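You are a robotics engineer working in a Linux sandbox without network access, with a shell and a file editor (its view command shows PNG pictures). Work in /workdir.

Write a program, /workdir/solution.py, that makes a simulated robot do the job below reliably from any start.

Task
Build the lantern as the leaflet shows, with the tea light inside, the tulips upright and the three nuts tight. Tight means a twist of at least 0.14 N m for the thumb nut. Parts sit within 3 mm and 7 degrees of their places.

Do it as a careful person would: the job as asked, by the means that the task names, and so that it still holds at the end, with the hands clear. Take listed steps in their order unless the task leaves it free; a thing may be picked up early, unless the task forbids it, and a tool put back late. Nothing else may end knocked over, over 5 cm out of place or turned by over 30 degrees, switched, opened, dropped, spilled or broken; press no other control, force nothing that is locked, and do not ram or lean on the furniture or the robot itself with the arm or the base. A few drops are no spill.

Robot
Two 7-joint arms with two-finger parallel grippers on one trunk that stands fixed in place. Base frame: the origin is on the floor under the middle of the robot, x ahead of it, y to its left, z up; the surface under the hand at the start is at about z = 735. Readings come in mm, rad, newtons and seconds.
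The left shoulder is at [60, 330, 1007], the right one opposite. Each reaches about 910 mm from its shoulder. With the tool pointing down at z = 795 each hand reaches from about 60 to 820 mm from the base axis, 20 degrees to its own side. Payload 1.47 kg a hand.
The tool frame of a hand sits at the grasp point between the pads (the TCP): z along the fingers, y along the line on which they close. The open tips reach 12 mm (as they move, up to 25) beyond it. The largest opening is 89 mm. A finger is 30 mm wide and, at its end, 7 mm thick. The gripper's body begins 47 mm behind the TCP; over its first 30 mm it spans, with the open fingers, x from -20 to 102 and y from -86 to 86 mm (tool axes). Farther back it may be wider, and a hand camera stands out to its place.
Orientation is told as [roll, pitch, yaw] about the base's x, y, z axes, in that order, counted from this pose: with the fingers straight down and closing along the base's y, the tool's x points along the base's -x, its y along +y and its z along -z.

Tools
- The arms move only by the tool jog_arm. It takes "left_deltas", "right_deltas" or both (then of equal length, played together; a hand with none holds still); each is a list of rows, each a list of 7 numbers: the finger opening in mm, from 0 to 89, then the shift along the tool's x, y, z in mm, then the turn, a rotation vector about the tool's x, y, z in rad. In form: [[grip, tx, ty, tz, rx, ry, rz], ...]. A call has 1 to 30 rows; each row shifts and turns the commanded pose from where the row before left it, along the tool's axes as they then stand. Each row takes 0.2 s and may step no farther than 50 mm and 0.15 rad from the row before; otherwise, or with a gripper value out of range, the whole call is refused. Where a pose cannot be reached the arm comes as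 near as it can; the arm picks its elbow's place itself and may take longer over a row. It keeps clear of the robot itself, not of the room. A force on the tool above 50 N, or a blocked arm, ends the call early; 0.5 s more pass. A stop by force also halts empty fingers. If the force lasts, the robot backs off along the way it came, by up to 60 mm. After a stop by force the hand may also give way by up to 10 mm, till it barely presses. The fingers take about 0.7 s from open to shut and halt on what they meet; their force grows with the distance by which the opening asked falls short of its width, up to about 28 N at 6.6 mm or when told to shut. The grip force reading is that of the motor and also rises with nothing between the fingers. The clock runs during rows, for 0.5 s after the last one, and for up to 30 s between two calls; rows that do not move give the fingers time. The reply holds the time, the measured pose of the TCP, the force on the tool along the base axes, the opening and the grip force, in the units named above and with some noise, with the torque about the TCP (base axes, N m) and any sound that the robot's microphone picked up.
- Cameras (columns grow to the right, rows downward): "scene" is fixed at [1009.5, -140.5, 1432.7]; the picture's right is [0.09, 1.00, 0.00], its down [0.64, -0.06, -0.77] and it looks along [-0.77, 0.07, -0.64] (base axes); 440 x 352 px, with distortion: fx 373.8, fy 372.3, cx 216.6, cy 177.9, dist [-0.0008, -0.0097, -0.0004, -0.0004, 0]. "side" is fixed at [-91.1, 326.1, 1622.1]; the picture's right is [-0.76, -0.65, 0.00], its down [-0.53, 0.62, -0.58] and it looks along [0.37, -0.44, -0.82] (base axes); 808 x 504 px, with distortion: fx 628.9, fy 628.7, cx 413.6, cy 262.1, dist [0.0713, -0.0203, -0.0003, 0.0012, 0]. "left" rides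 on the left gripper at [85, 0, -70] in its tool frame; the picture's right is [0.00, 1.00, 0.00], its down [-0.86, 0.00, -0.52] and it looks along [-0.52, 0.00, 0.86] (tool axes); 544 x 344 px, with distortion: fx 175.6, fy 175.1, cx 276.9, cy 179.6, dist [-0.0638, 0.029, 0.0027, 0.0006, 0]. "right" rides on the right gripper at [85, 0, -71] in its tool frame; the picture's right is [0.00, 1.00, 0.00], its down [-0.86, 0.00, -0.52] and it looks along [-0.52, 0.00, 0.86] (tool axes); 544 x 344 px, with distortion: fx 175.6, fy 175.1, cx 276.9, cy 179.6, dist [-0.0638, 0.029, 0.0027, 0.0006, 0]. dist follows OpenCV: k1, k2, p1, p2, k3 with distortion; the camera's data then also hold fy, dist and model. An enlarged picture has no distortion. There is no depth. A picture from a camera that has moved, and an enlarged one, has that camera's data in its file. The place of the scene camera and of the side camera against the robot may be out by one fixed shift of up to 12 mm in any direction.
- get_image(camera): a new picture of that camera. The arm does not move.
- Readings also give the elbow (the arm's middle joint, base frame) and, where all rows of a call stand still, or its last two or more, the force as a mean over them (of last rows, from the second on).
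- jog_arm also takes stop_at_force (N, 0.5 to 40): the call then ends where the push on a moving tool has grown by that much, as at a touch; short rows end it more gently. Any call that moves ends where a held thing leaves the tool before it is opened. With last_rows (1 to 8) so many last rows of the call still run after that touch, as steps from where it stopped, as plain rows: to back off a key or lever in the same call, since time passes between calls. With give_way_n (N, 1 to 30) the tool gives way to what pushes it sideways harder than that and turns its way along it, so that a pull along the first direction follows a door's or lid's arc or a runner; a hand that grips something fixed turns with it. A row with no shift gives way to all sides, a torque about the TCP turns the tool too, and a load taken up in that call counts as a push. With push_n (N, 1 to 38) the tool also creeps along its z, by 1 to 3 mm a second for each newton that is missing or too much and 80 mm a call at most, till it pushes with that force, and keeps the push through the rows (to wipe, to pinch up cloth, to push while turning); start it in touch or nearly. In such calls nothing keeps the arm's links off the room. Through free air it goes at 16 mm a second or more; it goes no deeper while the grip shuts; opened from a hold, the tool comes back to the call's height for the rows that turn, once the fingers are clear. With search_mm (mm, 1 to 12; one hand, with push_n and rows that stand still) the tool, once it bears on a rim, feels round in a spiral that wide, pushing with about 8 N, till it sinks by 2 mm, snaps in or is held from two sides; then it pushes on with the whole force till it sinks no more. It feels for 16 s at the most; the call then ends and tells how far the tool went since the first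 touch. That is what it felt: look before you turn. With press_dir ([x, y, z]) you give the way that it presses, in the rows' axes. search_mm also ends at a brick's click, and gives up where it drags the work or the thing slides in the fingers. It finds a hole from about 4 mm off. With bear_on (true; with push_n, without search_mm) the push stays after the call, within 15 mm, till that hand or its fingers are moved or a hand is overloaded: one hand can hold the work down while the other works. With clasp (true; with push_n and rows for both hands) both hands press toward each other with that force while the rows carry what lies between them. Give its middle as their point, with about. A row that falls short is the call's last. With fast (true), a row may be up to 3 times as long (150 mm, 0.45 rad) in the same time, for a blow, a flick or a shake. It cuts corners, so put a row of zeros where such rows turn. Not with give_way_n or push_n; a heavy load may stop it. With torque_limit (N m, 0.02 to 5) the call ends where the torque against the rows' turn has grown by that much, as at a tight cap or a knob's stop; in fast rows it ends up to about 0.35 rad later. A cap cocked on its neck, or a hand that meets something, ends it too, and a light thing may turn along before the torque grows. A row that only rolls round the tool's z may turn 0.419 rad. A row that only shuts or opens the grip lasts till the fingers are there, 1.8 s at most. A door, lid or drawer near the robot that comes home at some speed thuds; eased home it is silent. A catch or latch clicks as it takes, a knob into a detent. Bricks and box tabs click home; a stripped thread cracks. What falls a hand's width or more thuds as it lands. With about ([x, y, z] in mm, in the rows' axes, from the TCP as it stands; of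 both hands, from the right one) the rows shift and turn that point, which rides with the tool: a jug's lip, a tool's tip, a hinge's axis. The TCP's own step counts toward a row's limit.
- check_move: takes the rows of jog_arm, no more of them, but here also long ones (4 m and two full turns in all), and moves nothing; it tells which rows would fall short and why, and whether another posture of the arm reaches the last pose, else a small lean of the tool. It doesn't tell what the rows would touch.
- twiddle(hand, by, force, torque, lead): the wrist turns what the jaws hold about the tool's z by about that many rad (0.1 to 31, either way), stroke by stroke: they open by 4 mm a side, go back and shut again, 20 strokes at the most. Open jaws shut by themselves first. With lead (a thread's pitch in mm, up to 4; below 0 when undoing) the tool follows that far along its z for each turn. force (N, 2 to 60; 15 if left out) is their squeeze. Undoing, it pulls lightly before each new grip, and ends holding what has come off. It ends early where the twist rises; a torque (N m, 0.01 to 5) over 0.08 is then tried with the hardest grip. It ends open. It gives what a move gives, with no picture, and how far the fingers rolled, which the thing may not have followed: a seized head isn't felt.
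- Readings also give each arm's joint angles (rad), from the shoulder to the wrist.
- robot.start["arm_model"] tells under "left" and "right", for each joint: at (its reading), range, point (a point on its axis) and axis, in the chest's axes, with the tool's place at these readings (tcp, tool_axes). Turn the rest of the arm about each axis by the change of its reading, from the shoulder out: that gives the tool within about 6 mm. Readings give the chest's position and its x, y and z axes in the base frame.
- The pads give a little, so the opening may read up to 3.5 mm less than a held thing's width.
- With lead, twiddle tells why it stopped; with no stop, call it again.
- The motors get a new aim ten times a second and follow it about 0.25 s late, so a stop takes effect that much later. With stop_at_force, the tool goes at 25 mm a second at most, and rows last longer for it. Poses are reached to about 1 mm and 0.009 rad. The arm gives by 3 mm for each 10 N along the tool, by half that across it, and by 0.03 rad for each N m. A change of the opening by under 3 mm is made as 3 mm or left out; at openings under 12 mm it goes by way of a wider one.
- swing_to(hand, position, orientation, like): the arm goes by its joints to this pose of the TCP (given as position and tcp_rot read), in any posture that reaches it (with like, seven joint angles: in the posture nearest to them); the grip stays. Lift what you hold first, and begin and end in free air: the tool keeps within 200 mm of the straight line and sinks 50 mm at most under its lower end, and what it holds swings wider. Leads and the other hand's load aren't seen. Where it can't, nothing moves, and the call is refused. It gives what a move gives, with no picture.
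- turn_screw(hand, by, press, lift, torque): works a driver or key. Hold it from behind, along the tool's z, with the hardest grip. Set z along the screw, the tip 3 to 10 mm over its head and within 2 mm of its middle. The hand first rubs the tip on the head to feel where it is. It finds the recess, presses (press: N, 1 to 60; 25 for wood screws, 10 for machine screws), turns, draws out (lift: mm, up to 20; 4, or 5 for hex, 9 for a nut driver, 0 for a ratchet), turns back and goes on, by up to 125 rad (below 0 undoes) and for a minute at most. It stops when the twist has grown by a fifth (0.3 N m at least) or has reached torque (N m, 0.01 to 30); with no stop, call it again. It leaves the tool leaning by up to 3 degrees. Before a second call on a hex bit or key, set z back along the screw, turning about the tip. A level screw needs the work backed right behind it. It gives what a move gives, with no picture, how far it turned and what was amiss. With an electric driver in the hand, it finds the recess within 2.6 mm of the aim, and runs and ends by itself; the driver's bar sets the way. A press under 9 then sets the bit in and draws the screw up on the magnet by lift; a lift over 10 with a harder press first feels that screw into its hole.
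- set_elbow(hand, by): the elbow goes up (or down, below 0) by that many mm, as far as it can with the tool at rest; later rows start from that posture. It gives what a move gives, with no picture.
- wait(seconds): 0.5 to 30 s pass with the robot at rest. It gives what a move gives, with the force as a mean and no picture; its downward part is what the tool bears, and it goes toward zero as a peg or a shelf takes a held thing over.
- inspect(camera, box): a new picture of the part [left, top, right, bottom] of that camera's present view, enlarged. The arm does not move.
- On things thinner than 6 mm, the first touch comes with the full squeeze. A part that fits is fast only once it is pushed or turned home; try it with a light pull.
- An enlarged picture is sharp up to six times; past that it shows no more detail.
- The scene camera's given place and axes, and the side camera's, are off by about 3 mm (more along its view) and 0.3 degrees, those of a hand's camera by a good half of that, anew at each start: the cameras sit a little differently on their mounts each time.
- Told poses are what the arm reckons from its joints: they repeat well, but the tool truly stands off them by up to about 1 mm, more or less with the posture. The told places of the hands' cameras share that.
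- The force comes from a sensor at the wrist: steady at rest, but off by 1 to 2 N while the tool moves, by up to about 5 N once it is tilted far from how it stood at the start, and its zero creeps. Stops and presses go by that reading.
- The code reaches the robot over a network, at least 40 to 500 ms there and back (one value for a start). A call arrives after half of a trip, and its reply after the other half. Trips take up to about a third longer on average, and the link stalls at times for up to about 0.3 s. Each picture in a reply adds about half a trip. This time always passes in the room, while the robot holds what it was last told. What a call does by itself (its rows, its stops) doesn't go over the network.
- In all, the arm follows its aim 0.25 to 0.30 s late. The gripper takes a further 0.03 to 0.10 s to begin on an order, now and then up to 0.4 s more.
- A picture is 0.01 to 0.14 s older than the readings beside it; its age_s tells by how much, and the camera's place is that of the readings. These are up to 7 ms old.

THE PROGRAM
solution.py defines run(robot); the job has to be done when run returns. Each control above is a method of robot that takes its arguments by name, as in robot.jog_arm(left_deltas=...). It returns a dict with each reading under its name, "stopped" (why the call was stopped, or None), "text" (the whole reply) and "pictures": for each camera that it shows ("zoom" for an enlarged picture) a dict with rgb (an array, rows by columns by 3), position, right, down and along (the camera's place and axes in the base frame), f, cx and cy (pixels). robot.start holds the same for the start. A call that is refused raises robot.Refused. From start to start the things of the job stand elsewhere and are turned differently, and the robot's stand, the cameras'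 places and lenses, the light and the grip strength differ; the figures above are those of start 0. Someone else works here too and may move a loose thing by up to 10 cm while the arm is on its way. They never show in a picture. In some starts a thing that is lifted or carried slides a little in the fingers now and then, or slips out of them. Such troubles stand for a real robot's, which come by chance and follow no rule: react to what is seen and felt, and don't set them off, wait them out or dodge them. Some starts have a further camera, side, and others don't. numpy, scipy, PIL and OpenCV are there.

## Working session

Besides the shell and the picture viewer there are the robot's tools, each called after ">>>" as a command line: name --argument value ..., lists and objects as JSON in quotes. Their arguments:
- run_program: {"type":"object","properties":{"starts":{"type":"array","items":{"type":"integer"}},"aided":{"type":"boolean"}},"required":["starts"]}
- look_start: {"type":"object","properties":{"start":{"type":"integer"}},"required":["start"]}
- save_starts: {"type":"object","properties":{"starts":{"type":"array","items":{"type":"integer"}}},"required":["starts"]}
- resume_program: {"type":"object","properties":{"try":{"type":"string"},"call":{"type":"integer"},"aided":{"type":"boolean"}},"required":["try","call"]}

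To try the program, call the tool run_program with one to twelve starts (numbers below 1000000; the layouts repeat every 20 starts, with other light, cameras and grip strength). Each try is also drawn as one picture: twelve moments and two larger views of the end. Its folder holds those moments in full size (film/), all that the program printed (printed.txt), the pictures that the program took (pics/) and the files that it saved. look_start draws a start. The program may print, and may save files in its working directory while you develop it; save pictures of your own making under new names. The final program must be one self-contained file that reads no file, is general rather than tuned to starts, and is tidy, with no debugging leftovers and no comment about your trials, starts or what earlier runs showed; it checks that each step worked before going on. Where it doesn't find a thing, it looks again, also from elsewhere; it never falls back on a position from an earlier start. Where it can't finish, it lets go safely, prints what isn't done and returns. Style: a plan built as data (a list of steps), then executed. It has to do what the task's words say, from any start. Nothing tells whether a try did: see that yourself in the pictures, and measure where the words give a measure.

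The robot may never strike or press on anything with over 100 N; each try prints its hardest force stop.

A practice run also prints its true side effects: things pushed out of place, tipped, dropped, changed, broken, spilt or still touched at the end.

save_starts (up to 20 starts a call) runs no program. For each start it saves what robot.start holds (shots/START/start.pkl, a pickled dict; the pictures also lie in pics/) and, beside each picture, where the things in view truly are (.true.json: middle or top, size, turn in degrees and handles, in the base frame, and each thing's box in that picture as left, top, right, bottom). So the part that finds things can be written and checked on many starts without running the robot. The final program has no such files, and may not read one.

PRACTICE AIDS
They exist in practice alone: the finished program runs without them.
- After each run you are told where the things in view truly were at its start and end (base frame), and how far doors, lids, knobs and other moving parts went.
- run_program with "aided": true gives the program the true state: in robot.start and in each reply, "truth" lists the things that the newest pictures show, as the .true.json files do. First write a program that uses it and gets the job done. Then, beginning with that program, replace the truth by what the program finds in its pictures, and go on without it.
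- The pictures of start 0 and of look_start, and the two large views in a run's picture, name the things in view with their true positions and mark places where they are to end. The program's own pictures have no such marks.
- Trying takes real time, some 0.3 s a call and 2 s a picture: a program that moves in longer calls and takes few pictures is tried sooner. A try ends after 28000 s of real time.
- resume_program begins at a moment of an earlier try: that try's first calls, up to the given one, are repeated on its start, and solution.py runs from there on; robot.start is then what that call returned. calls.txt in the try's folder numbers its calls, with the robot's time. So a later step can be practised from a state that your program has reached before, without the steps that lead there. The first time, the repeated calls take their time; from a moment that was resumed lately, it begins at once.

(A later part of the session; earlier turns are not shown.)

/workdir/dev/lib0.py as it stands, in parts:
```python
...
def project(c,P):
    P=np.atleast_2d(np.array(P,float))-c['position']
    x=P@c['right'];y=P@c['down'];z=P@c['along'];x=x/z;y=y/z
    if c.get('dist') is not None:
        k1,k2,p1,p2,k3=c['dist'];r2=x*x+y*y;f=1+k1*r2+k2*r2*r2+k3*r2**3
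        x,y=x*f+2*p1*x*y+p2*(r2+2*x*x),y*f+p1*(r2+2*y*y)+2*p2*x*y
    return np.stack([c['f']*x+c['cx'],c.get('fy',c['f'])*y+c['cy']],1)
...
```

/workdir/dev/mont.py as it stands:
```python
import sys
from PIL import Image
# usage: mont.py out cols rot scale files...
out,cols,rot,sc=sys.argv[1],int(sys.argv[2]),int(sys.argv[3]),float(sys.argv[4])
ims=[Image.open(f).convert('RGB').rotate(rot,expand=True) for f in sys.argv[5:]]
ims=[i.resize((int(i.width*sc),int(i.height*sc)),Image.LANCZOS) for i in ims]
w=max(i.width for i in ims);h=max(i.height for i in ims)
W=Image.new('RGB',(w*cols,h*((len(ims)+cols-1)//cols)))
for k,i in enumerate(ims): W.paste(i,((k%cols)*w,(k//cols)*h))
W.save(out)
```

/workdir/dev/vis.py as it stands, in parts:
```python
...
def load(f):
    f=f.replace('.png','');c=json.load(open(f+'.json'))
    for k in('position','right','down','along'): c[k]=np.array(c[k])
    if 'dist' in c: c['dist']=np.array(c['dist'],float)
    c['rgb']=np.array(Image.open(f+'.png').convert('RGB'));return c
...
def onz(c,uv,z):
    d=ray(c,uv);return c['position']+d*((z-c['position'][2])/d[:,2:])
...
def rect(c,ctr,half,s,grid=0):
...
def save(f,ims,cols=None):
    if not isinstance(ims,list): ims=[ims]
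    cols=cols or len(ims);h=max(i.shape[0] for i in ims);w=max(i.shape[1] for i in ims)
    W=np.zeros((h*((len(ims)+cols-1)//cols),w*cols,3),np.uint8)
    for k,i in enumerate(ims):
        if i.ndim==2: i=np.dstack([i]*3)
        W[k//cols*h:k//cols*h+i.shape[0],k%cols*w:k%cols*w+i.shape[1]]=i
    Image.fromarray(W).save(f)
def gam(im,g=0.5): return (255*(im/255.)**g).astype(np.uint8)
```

>>> run_program --starts '[4]' --aided true

```text
start 4: the program ran to its end; ended at 84 s after 71 calls; force stops 1, the hardest at 50 N; side effects: none; picture: runs/006_start4/film.png
truly, at the start (base frame, mm): candle cup middle [430.0, -102.0, 753.0], turned -90.0 degrees; tea light middle [401.0, 83.0, 757.0], turned -94.0 degrees; corner post middle [430.0, 178.0, 789.0], turned -90.0 degrees; corner post middle [450.0, 228.0, 789.0], turned -90.0 degrees; corner post middle [515.0, 178.0, 789.0], turned -90.0 degrees; corner post middle [535.0, 228.0, 789.0], turned -90.0 degrees; corner post middle [600.0, 178.0, 789.0], turned -90.0 degrees; corner post middle [620.0, 228.0, 789.0], turned -90.0 degrees; blue tulip panel middle [436.0, 298.0, 786.0], turned -90.0 degrees; yellow tulip panel middle [456.0, 378.0, 786.0], turned -90.0 degrees; blue tulip panel middle [541.0, 378.0, 786.0], turned -90.0 degrees; yellow tulip panel middle [521.0, 298.0, 786.0], turned -90.0 degrees; blue tulip panel middle [606.0, 298.0, 786.0], turned -90.0 degrees; yellow tulip panel middle [626.0, 378.0, 786.0], turned -90.0 degrees; top ring middle [604.0, -130.0, 751.0], turned 172.0 degrees; lantern roof middle [600.0, -343.0, 772.0], turned -38.0 degrees
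truly, at the end (base frame, mm): candle cup middle [442.0, -173.0, 753.0], turned -89.0 degrees; tea light middle [400.0, 84.0, 757.0], turned -94.0 degrees; corner post middle [429.0, 179.0, 789.0], turned -90.0 degrees; corner post middle [449.0, 229.0, 789.0], turned -90.0 degrees; corner post middle [514.0, 179.0, 789.0], turned -90.0 degrees; corner post middle [534.0, 229.0, 789.0], turned -90.0 degrees; corner post middle [599.0, 179.0, 789.0], turned -90.0 degrees; corner post middle [619.0, 229.0, 789.0], turned -90.0 degrees; blue tulip panel middle [436.0, 299.0, 786.0], turned -90.0 degrees; yellow tulip panel middle [456.0, 379.0, 786.0], turned -90.0 degrees; blue tulip panel middle [541.0, 379.0, 786.0], turned -90.0 degrees; yellow tulip panel middle [521.0, 299.0, 786.0], turned -90.0 degrees; blue tulip panel middle [606.0, 299.0, 786.0], turned -90.0 degrees; yellow tulip panel middle [626.0, 379.0, 786.0], turned -90.0 degrees; top ring middle [604.0, -129.0, 751.0], turned 172.0 degrees; lantern roof middle [600.0, -342.0, 772.0], turned -38.0 degrees
 0.07  2.12  0.01  1.2  -1.42] el [  60.  326. 1305.] F [-0.1, 0.0, 0.0] 88.9  
l 67.6 [590.4  30.  962. ] err [-112.4  233.2   39.6] [-0.  5.  0.] q [ 0.09 -0.17  0.07  2.13  0.01  1.19 -1.42] el [  61.  326. 1305.] F [-0.4, 0.4, 0.1] 88.9  
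l 68.5 [590.4  30.4 959. ] err [-112.5  233.4   40.1] [-0.  5.  0.] q [ 0.09 -0.17  0.07  2.13  0.01  1.18 -1.42] el [  62.  326. 1305.] F [-0.3, 0.0, 0.0] 88.9  
l 69.4 [590.   30.4 956. ] err [-112.3  234.5   40. ] [-0.  5.  0.] q [ 0.09 -0.17  0.06  2.14  0.01  1.18 -1.43] el [  62.  326. 1305.] F [-0.1, 0.2, 0.0] 88.9  
l 70.3 [590.  30. 953.] err [-112.3  233.5   40.2] [-0.  4.  0.] q [ 0.09 -0.17  0.07  2.15  0.01  1.17 -1.42] el [  62.  326. 1305.] F [0.0, 0.0, 0.2] 88.9  
l 71.2 [590.  30. 952.] err [-112.5  233.5   40. ] [-0.  4.  0.] q [ 0.09 -0.17  0.07  2.15  0.01  1.16 -1.42] el [  62.  326. 1305.] F [0.0, 0.0, 0.1] 88.9  
l 72.1 [590.  30. 951.] err [-112.5  233.2   39.9] [-0.  4.  0.] q [ 0.09 -0.17  0.07  2.15  0.01  1.16 -1.42] el [  62.  326. 1305.] F [-0.1, 0.2, 0.1] 88.9  
l 77.1 [ 610.   10. 1000.] err [-123.9  260.2   40.4] [-0.  4.  0.] q [ 0.09 -0.16  0.04  2.    0.01  1.3  -1.44] el [  64.  327. 1305.] F [-0.2, 0.2, 0.0] 88.9  
l 78.0 [610.  10. 970.] err [-124.3  259.7   40.7] [-0.  4.  0.] q [ 0.09 -0.16  0.04  2.08  0.01  1.22 -1.44] el [  66.  327. 1305.] F [-0.3, -0.1, -0.2] 88.9  
l 78.8 [610.  10. 965.] err [-124.7  260.    40.3] [-0.  5.  0.] q [ 0.09 -0.15  0.04  2.09  0.01  1.2  -1.44] el [  67.  327. 1305.] F [-0.2, 0.0, -0.1] 88.9  
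l 79.7 [610.4  10.  962. ] err [-125.1  259.8   40.1] [-0.  4.  0.] q [ 0.09 -0.15  0.04  2.1   0.01  1.19 -1.44] el [  67.  327. 1305.] F [-0.1, 0.1, 0.1] 88.9  
l 80.6 [610.4  10.4 959. ] err [-124.1  260.2   40. ] [-0.  4.  0.] q [ 0.09 -0.15  0.04  2.11  0.01  1.18 -1.44] el [  69.  327. 1305.] F [0.0, 0.2, 0.1] 88.9  
l 81.5 [610.   10.4 956. ] err [-124.7  259.6   39.8] [-0.  4.  0.] q [ 0.09 -0.15  0.04  2.12  0.01  1.18 -1.44] el [  68.  327. 1305.] F [0.0, 0.2, 0.1] 88.9  
l 82.4 [610.  10. 953.] err [-124.8  259.9   39.7] [-0.  5.  0.] q [ 0.09 -0.15  0.04  2.12  0.01  1.17 -1.44] el [  69.  327. 1305.] F [-0.1, 0.1, 0.3] 88.9  
l 83.3 [610.  10. 952.] err [-124.8  259.8   40. ] [-0.  4.  0.] q [ 0.09 -0.15  0.04  2.13  0.01  1.16 -1.44] el [  69.  327. 1305.] F [-0.1, 0.1, 0.0] 88.9  
l 84.2 [610.  10. 951.] err [-124.5  260.    40. ] [-0.  4.  0.] q [ 0.09 -0.14  0.04  2.13  0.01  1.16 -1.44] el [  69.  327. 1305.] F [-0.1, 0.2, 0.3] 88.9
```

```bash
cd /workdir; P=runs/006_start4/pics; ls $P | grep zoom.png | tr '\n' ' '; python3 dev/mont.py /tmp/a.png 3 0 1 $(ls $P/*zoom.png) $(ls $P/*right.png | tail -1); tail -27 runs/006_start4/printed.txt | cut -c1-75
```

```text
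005_zoom.png 006_zoom.png 007_zoom.png 008_zoom.png 009_zoom.png 014_zoom.png 019_zoom.png 024_zoom.png 029_zoom.png 034_zoom.png 036_zoom.png 041_zoom.png 042_zoom.png 047_zoom.png l 54.5 [ 570.   50. 1000.] err [-98.7 202.7  40. ] [-0.  3.  0.] q [ 0.08 -
l 55.3 [570.  50. 970.] err [-99.7 202.4  40.6] [-0.  3.  0.] q [ 0.08 -0.2
l 56.2 [570.  50. 965.] err [-99.1 202.2  40. ] [-0.  5.  0.] q [ 0.08 -0.1
l 57.1 [570.4  50.  962. ] err [-99.4 202.2  40.1] [-0.  3.  0.] q [ 0.08 -
l 58.0 [570.4  50.4 959. ] err [-100.   203.3   39.2] [-0.  5.  0.] q [ 0.0
l 58.9 [570.   50.4 956. ] err [-99.1 202.2  40.2] [-0.  5.  0.] q [ 0.08 -
l 59.8 [570.  50. 953.] err [-99.3 202.8  40. ] [-0.  3.  0.] q [ 0.08 -0.1
l 60.7 [570.  50. 952.] err [-99.2 202.6  40. ] [-0.  3.  0.] q [ 0.08 -0.1
l 61.6 [570.  50. 951.] err [-99.4 202.6  39.9] [-0.  3.  0.] q [ 0.08 -0.1
l 64.8 [ 590.   30. 1000.] err [-111.8  233.3   40.3] [-0.  5.  0.] q [ 0.0
l 65.7 [590.  30. 970.] err [-112.2  233.4   40.4] [-0.  4.  0.] q [ 0.09 -
l 66.6 [590.  30. 965.] err [-112.2  233.4   39.9] [-0.  4.  0.] q [ 0.09 -
l 67.6 [590.4  30.  962. ] err [-112.4  233.2   39.6] [-0.  5.  0.] q [ 0.0
l 68.5 [590.4  30.4 959. ] err [-112.5  233.4   40.1] [-0.  5.  0.] q [ 0.0
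l 69.4 [590.   30.4 956. ] err [-112.3  234.5   40. ] [-0.  5.  0.] q [ 0.0
l 70.3 [590.  30. 953.] err [-112.3  233.5   40.2] [-0.  4.  0.] q [ 0.09 -
l 71.2 [590.  30. 952.] err [-112.5  233.5   40. ] [-0.  4.  0.] q [ 0.09 -
l 72.1 [590.  30. 951.] err [-112.5  233.2   39.9] [-0.  4.  0.] q [ 0.09 -
l 77.1 [ 610.   10. 1000.] err [-123.9  260.2   40.4] [-0.  4.  0.] q [ 0.0
l 78.0 [610.  10. 970.] err [-124.3  259.7   40.7] [-0.  4.  0.] q [ 0.09 -
l 78.8 [610.  10. 965.] err [-124.7  260.    40.3] [-0.  5.  0.] q [ 0.09 -
l 79.7 [610.4  10.  962. ] err [-125.1  259.8   40.1] [-0.  4.  0.] q [ 0.0
l 80.6 [610.4  10.4 959. ] err [-124.1  260.2   40. ] [-0.  4.  0.] q [ 0.0
l 81.5 [610.   10.4 956. ] err [-124.7  259.6   39.8] [-0.  4.  0.] q [ 0.0
l 82.4 [610.  10. 953.] err [-124.8  259.9   39.7] [-0.  5.  0.] q [ 0.09 -
l 83.3 [610.  10. 952.] err [-124.8  259.8   40. ] [-0.  4.  0.] q [ 0.09 -
l 84.2 [610.  10. 951.] err [-124.5  260.    40. ] [-0.  4.  0.] q [ 0.09 -
```

View /tmp/a.png

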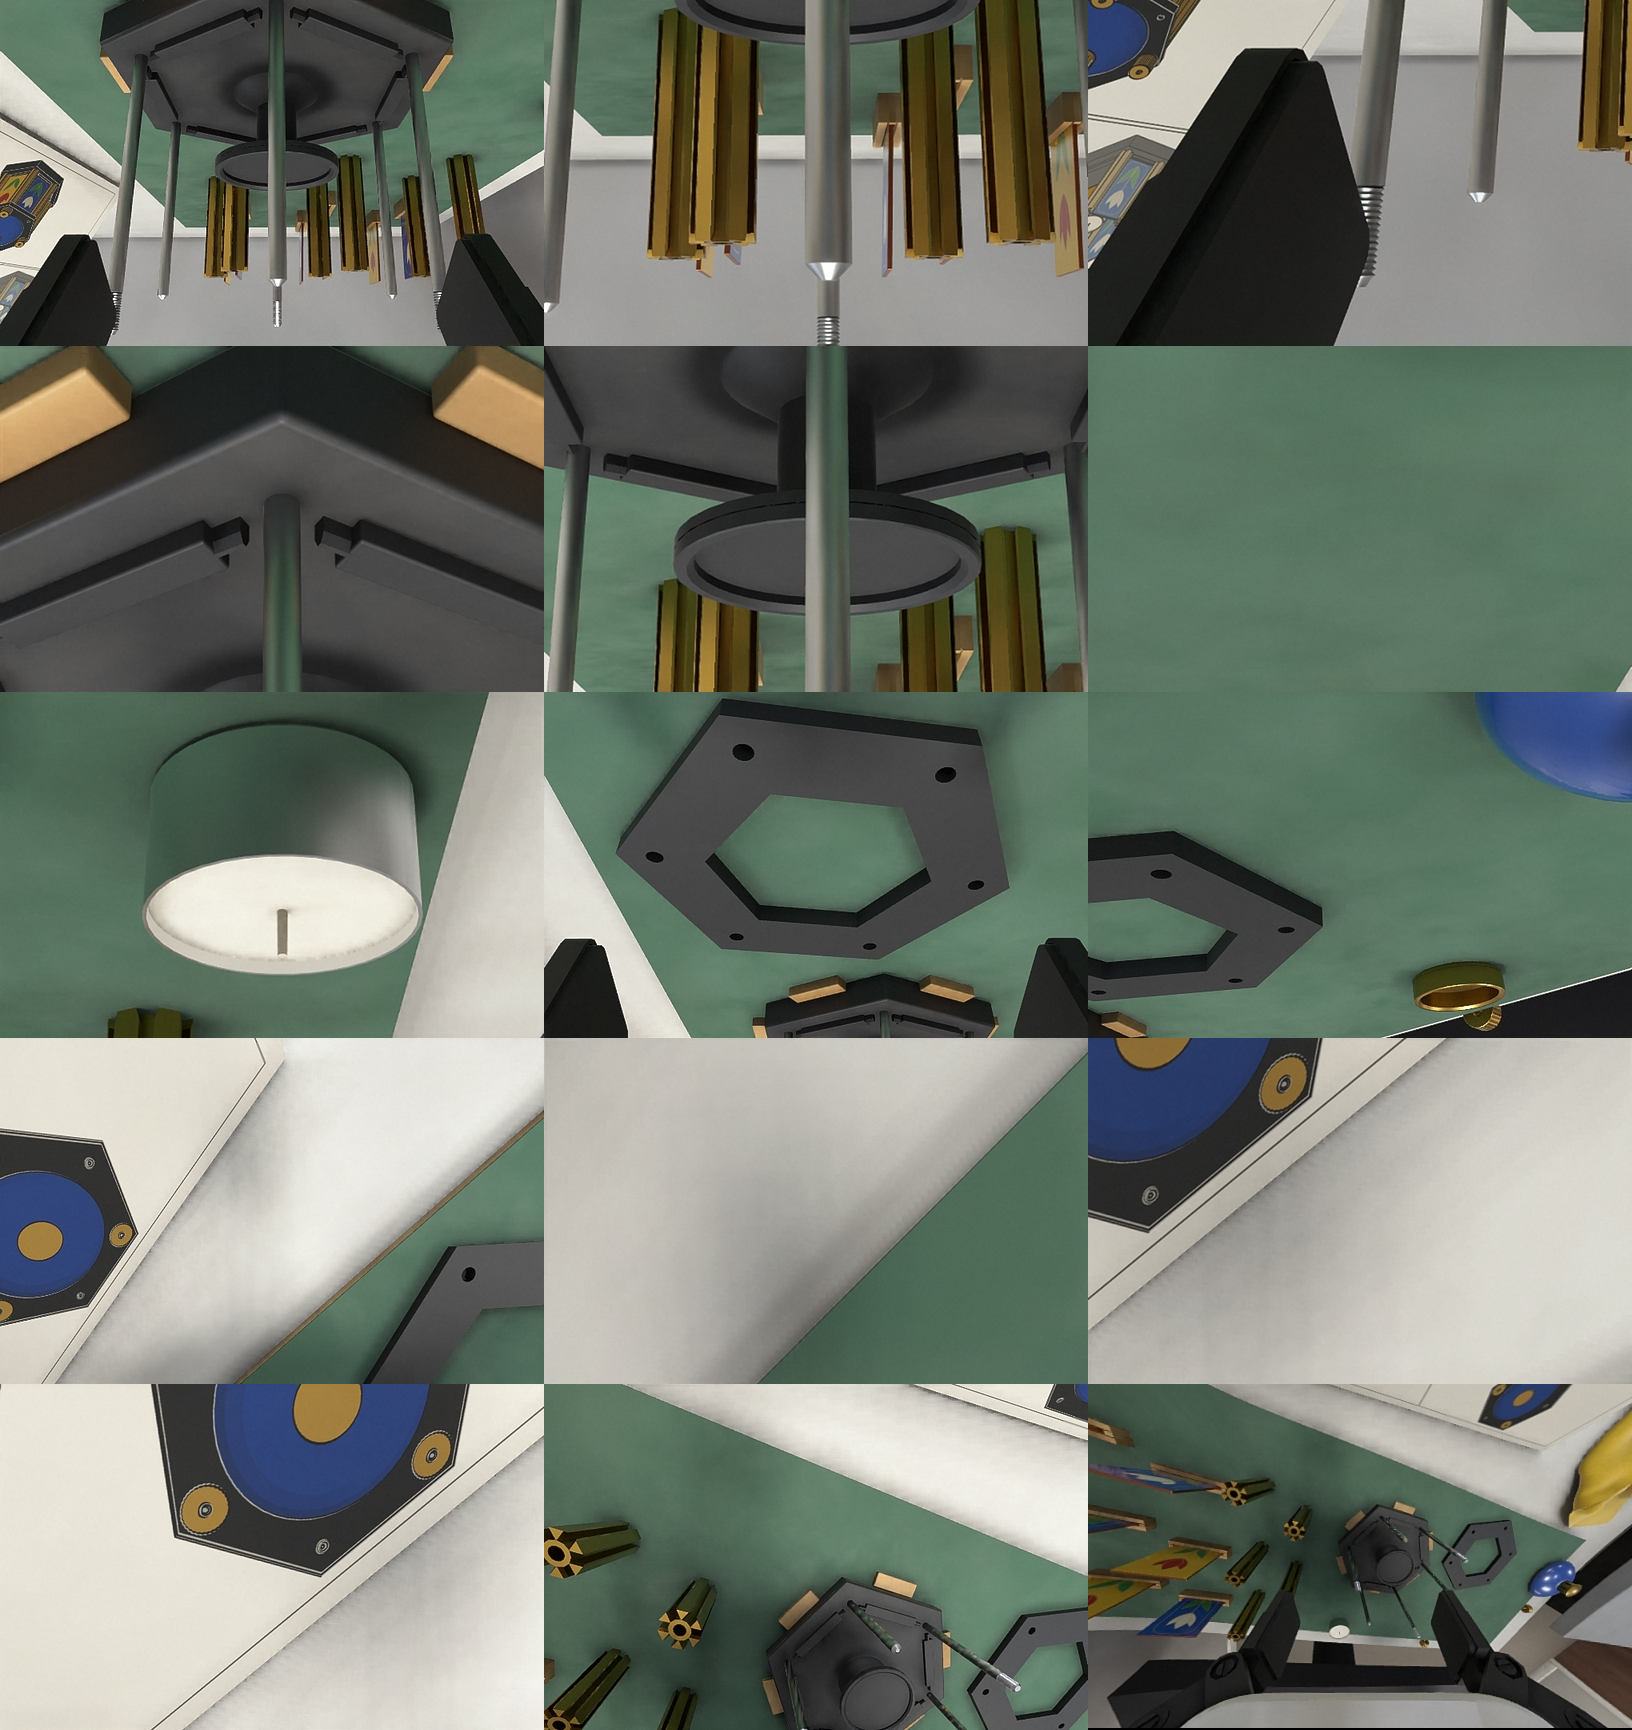

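```bash
cd /workdir; sed -n 5,15p runs/006_start4/printed.txt | cut -c1-300; python3 - <<'E'
import sys; sys.path.insert(0,'dev')
from vis import *
np.set_printoptions(precision=1,suppress=True)
P='runs/006_start4/pics/'
def vrect(c,o,ex,half,s,grid=1):
    # vertical plane through o, horizontal axis ex
    nx,nz=int(2*half[0]*s),int(2*half[1]*s)
    gx=(np.arange(nx)-(nx-1)/2)/s;gz=-(np.arange(nz)-(nz-1)/2)/s
    Z,X=np.meshgrid(gz,gx,indexing='ij')
    Pt=np.array(o)+X.reshape(-1,1)*np.array(ex)+Z.reshape(-1,1)*np.array([0,0,1])
    uv=project(c,Pt).astype(np.float32).reshape(nz,nx,2)
    im=gam(cv2.remap(c['rgb'],uv[...,0],uv[...,1],cv2.INTER_CUBIC),.7);ov=im.copy()
    for k in range(-int(half[0]),int(half[0])+1):
        q=int(round((nx-1)/2+k*s));cv2.line(ov,(q,0),(q,nz),(255,0,0) if k%5==0 else (0,255,255))
    for k in range(-int(half[1]),int(half[1])+1):
        q=int(round((nz-1)/2+k*s));cv2.line(ov,(0,q),(nx,q),(255,0,0) if k%5==0 else (0,255,255))
    return cv2.addWeighted(im,.78,ov,.22,0)
save('/tmp/b.png',[vrect(load(P+'006_zoom'),(570,-12,845),(1,0,0),(10,12),16),vrect(load(P+'007_zoom'),(623.7,19,855),(.95,-.3,0),(10,12),16),vrect(load(P+'005_zoom'),(570,112,855),(1,0,0),(10,12),16),vrect(load(P+'008_zoom'),(570,-12,760),(1,0,0),(10,12),16),gam(rect(load(P+'008_zoom'),(570,-8,763),12,16,1))])
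c=load(P+'024_zoom');o=np.array([544,692])
for name,pts in (('outer',[(722,713),(981,746),(1009,888),(878,960),(720,946),(616,850)]),('holes',[(743,752),(945,775),(976,885),(869,946),(736,937),(654,857)]),('inner',[(771,795),(903,808),(931,881),(857,926),(759,919),(705,861)])):
    p=onz(c,np.array(pts)-o,755);m=p.mean(0);print(name,m,np.linalg.norm(p-m,axis=1))
print('hole',np.linalg.norm(np.diff(onz(c,np.array([(732,752),(754.5,752)])-o,755),axis=0)))
c=load(P+'009_zoom');o=np.array([544,346])
for z in (794,796,798,800):print(z,onz(c,np.array([(674,559),(982,560),(826,615),(826,510),(694,559),(963,560)])-o,z)[:,:2].ravel())
c=load(P+'019_zoom');o=np.array([0,692])
for z in (761,762,763,764):print(z,onz(c,np.array([(143,916),(423,914),(283,853),(283,975)])-o,z)[:,:2].ravel())
E
```

```text
r 10.2 [570.  -20.3 859.3] err [ 0.1 -0.1 -0. ] [-0.  2. -3.] q [0.24 0.44 0.15 1.91 0.94 0.74 1.25] el [ 225. -281. 1250.] F [-1.2, -0.8, -2.0] 88.9  
r 15.9 [ 430.  -125.6  804.9] err [-0.2 -0.1 -0.2] [-2. -0.  2.] q [0.25 0.11 0.11 2.5  1.   0.57 1.06] el [ 139. -304. 1293.] F [-0.5, -0.7, -1.2] 88.9  
r 22.4 [401.   59.4 808.9] err [-0.1 -0.  -0.1] [-2. -0.  2.] q [0.43 0.3  0.39 2.3  0.94 0.31 1.48] el [ 173. -256. 1272.] F [-0.4, -1.2, -1.4] 88.9  
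r 27.9 [ 604.  -183.6  837. ] err [ 0.  -0.1  0. ] [-0.  0. -4.] q [0.13 0.44 0.03 1.89 0.46 0.82 1.41] el [ 230. -307. 1250.] F [0.0, -0.8, -1.0] 88.9  
r 33.3 [ 679.8 -343.   837.4] err [-26.5  55.3   1.3] [-122. -124. -714.] q [-0.05  1.06 -0.    0.8   0.28  1.76  0.68] el [ 341. -344. 1105.] F [-1.1, -1.2, -1.1] 88.9  
r 39.9 [ 536.4 -130.   879.7] err [145.7 101.1 -36.5] [-122. -126. -711.] q [ 0.57  0.95 -0.13  0.98 -0.07  1.23  1.23] el [ 290. -190. 1134.] F [-0.1, -0.2, 0.6] 88.9  
r 41.5 [ 345.  -102.   832.5] err [291.  128.3 -13.8] [-110. -140. -727.] q [ 0.68  0.91 -0.13  1.13 -0.08  1.12  1.37] el [ 268. -169. 1147.] F [-0.2, -0.1, 0.2] 88.9 stopped in row 4 (right hand): the force on the tool passed its limit at 50 N (the readings are from after the stop); the commanded 
r 45.7 [570.  -35.  906.5] err [94.7 54.4 -9.7] [   -9.  -204. -2032.] q [ 0.64  0.99 -0.13  0.76 -0.06  1.4   1.04] el [ 284. -173. 1125.] F [-0.2, 0.0, 0.1] 88.9  
r 50.8 [ 457.7 -250.   994.5] err [130.  371.3 -72.5] [   92.  -225. -2813.] q [ 0.79  1.05 -0.09  0.57 -0.09  1.56  0.43] el [ 260. -134. 1107.] F [-0.4, -0.2, 0.6] 88.9  
l 54.5 [ 570.   50. 1000.] err [-98.7 202.7  40. ] [-0.  3.  0.] q [ 0.08 -0.2   0.09  2.05  0.02  1.3  -1.4 ] el [  52.  326. 1305.] F [-0.1, 0.1, 0.0] 88.9  
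l 55.3 [570.  50. 970.] err [-99.7 202.4  40.6] [-0.  3.  0.] q [ 0.08 -0.2   0.1   2.12  0.02  1.22 -1.4 ] el [  54.  326. 1305.] F [0.0, -0.5, 0.2] 88.9  
outer [ 604.2 -133.   755. ] [75.3 74.9 75.4 76.8 74.7 75.2]
holes [ 604.6 -132.2  755. ] [61.8 61.8 61.9 61.4 62.1 61.8]
inner [ 604.3 -132.5  755. ] [42.9 43.3 43.4 42.7 43.2 43.5]
hole 6.612169714756234
794 [598.8  57.6 540.6  58.4 570.1  96.  570.1  32.8 595.1  57.6 544.2  58.4]
796 [597.9  51.8 541.5  52.6 570.1  89.  570.1  27.8 594.3  51.8 545.   52.6]
798 [597.1  46.  542.4  46.8 570.1  82.  570.1  22.7 593.5  46.1 545.8  46.8]
800 [596.2  40.3 543.3  41.  570.1  75.1 570.1  17.7 592.8  40.3 546.6  41. ]
761 [421.3  90.4 380.5  89.6 400.9  71.4 400.7 112.8]
762 [421.   88.3 380.8  87.5 400.9  69.6 400.7 110.3]
763 [420.7  86.2 381.1  85.4 400.9  67.8 400.7 107.9]
764 [420.4  84.1 381.4  83.4 400.9  66.  400.7 105.5]
```

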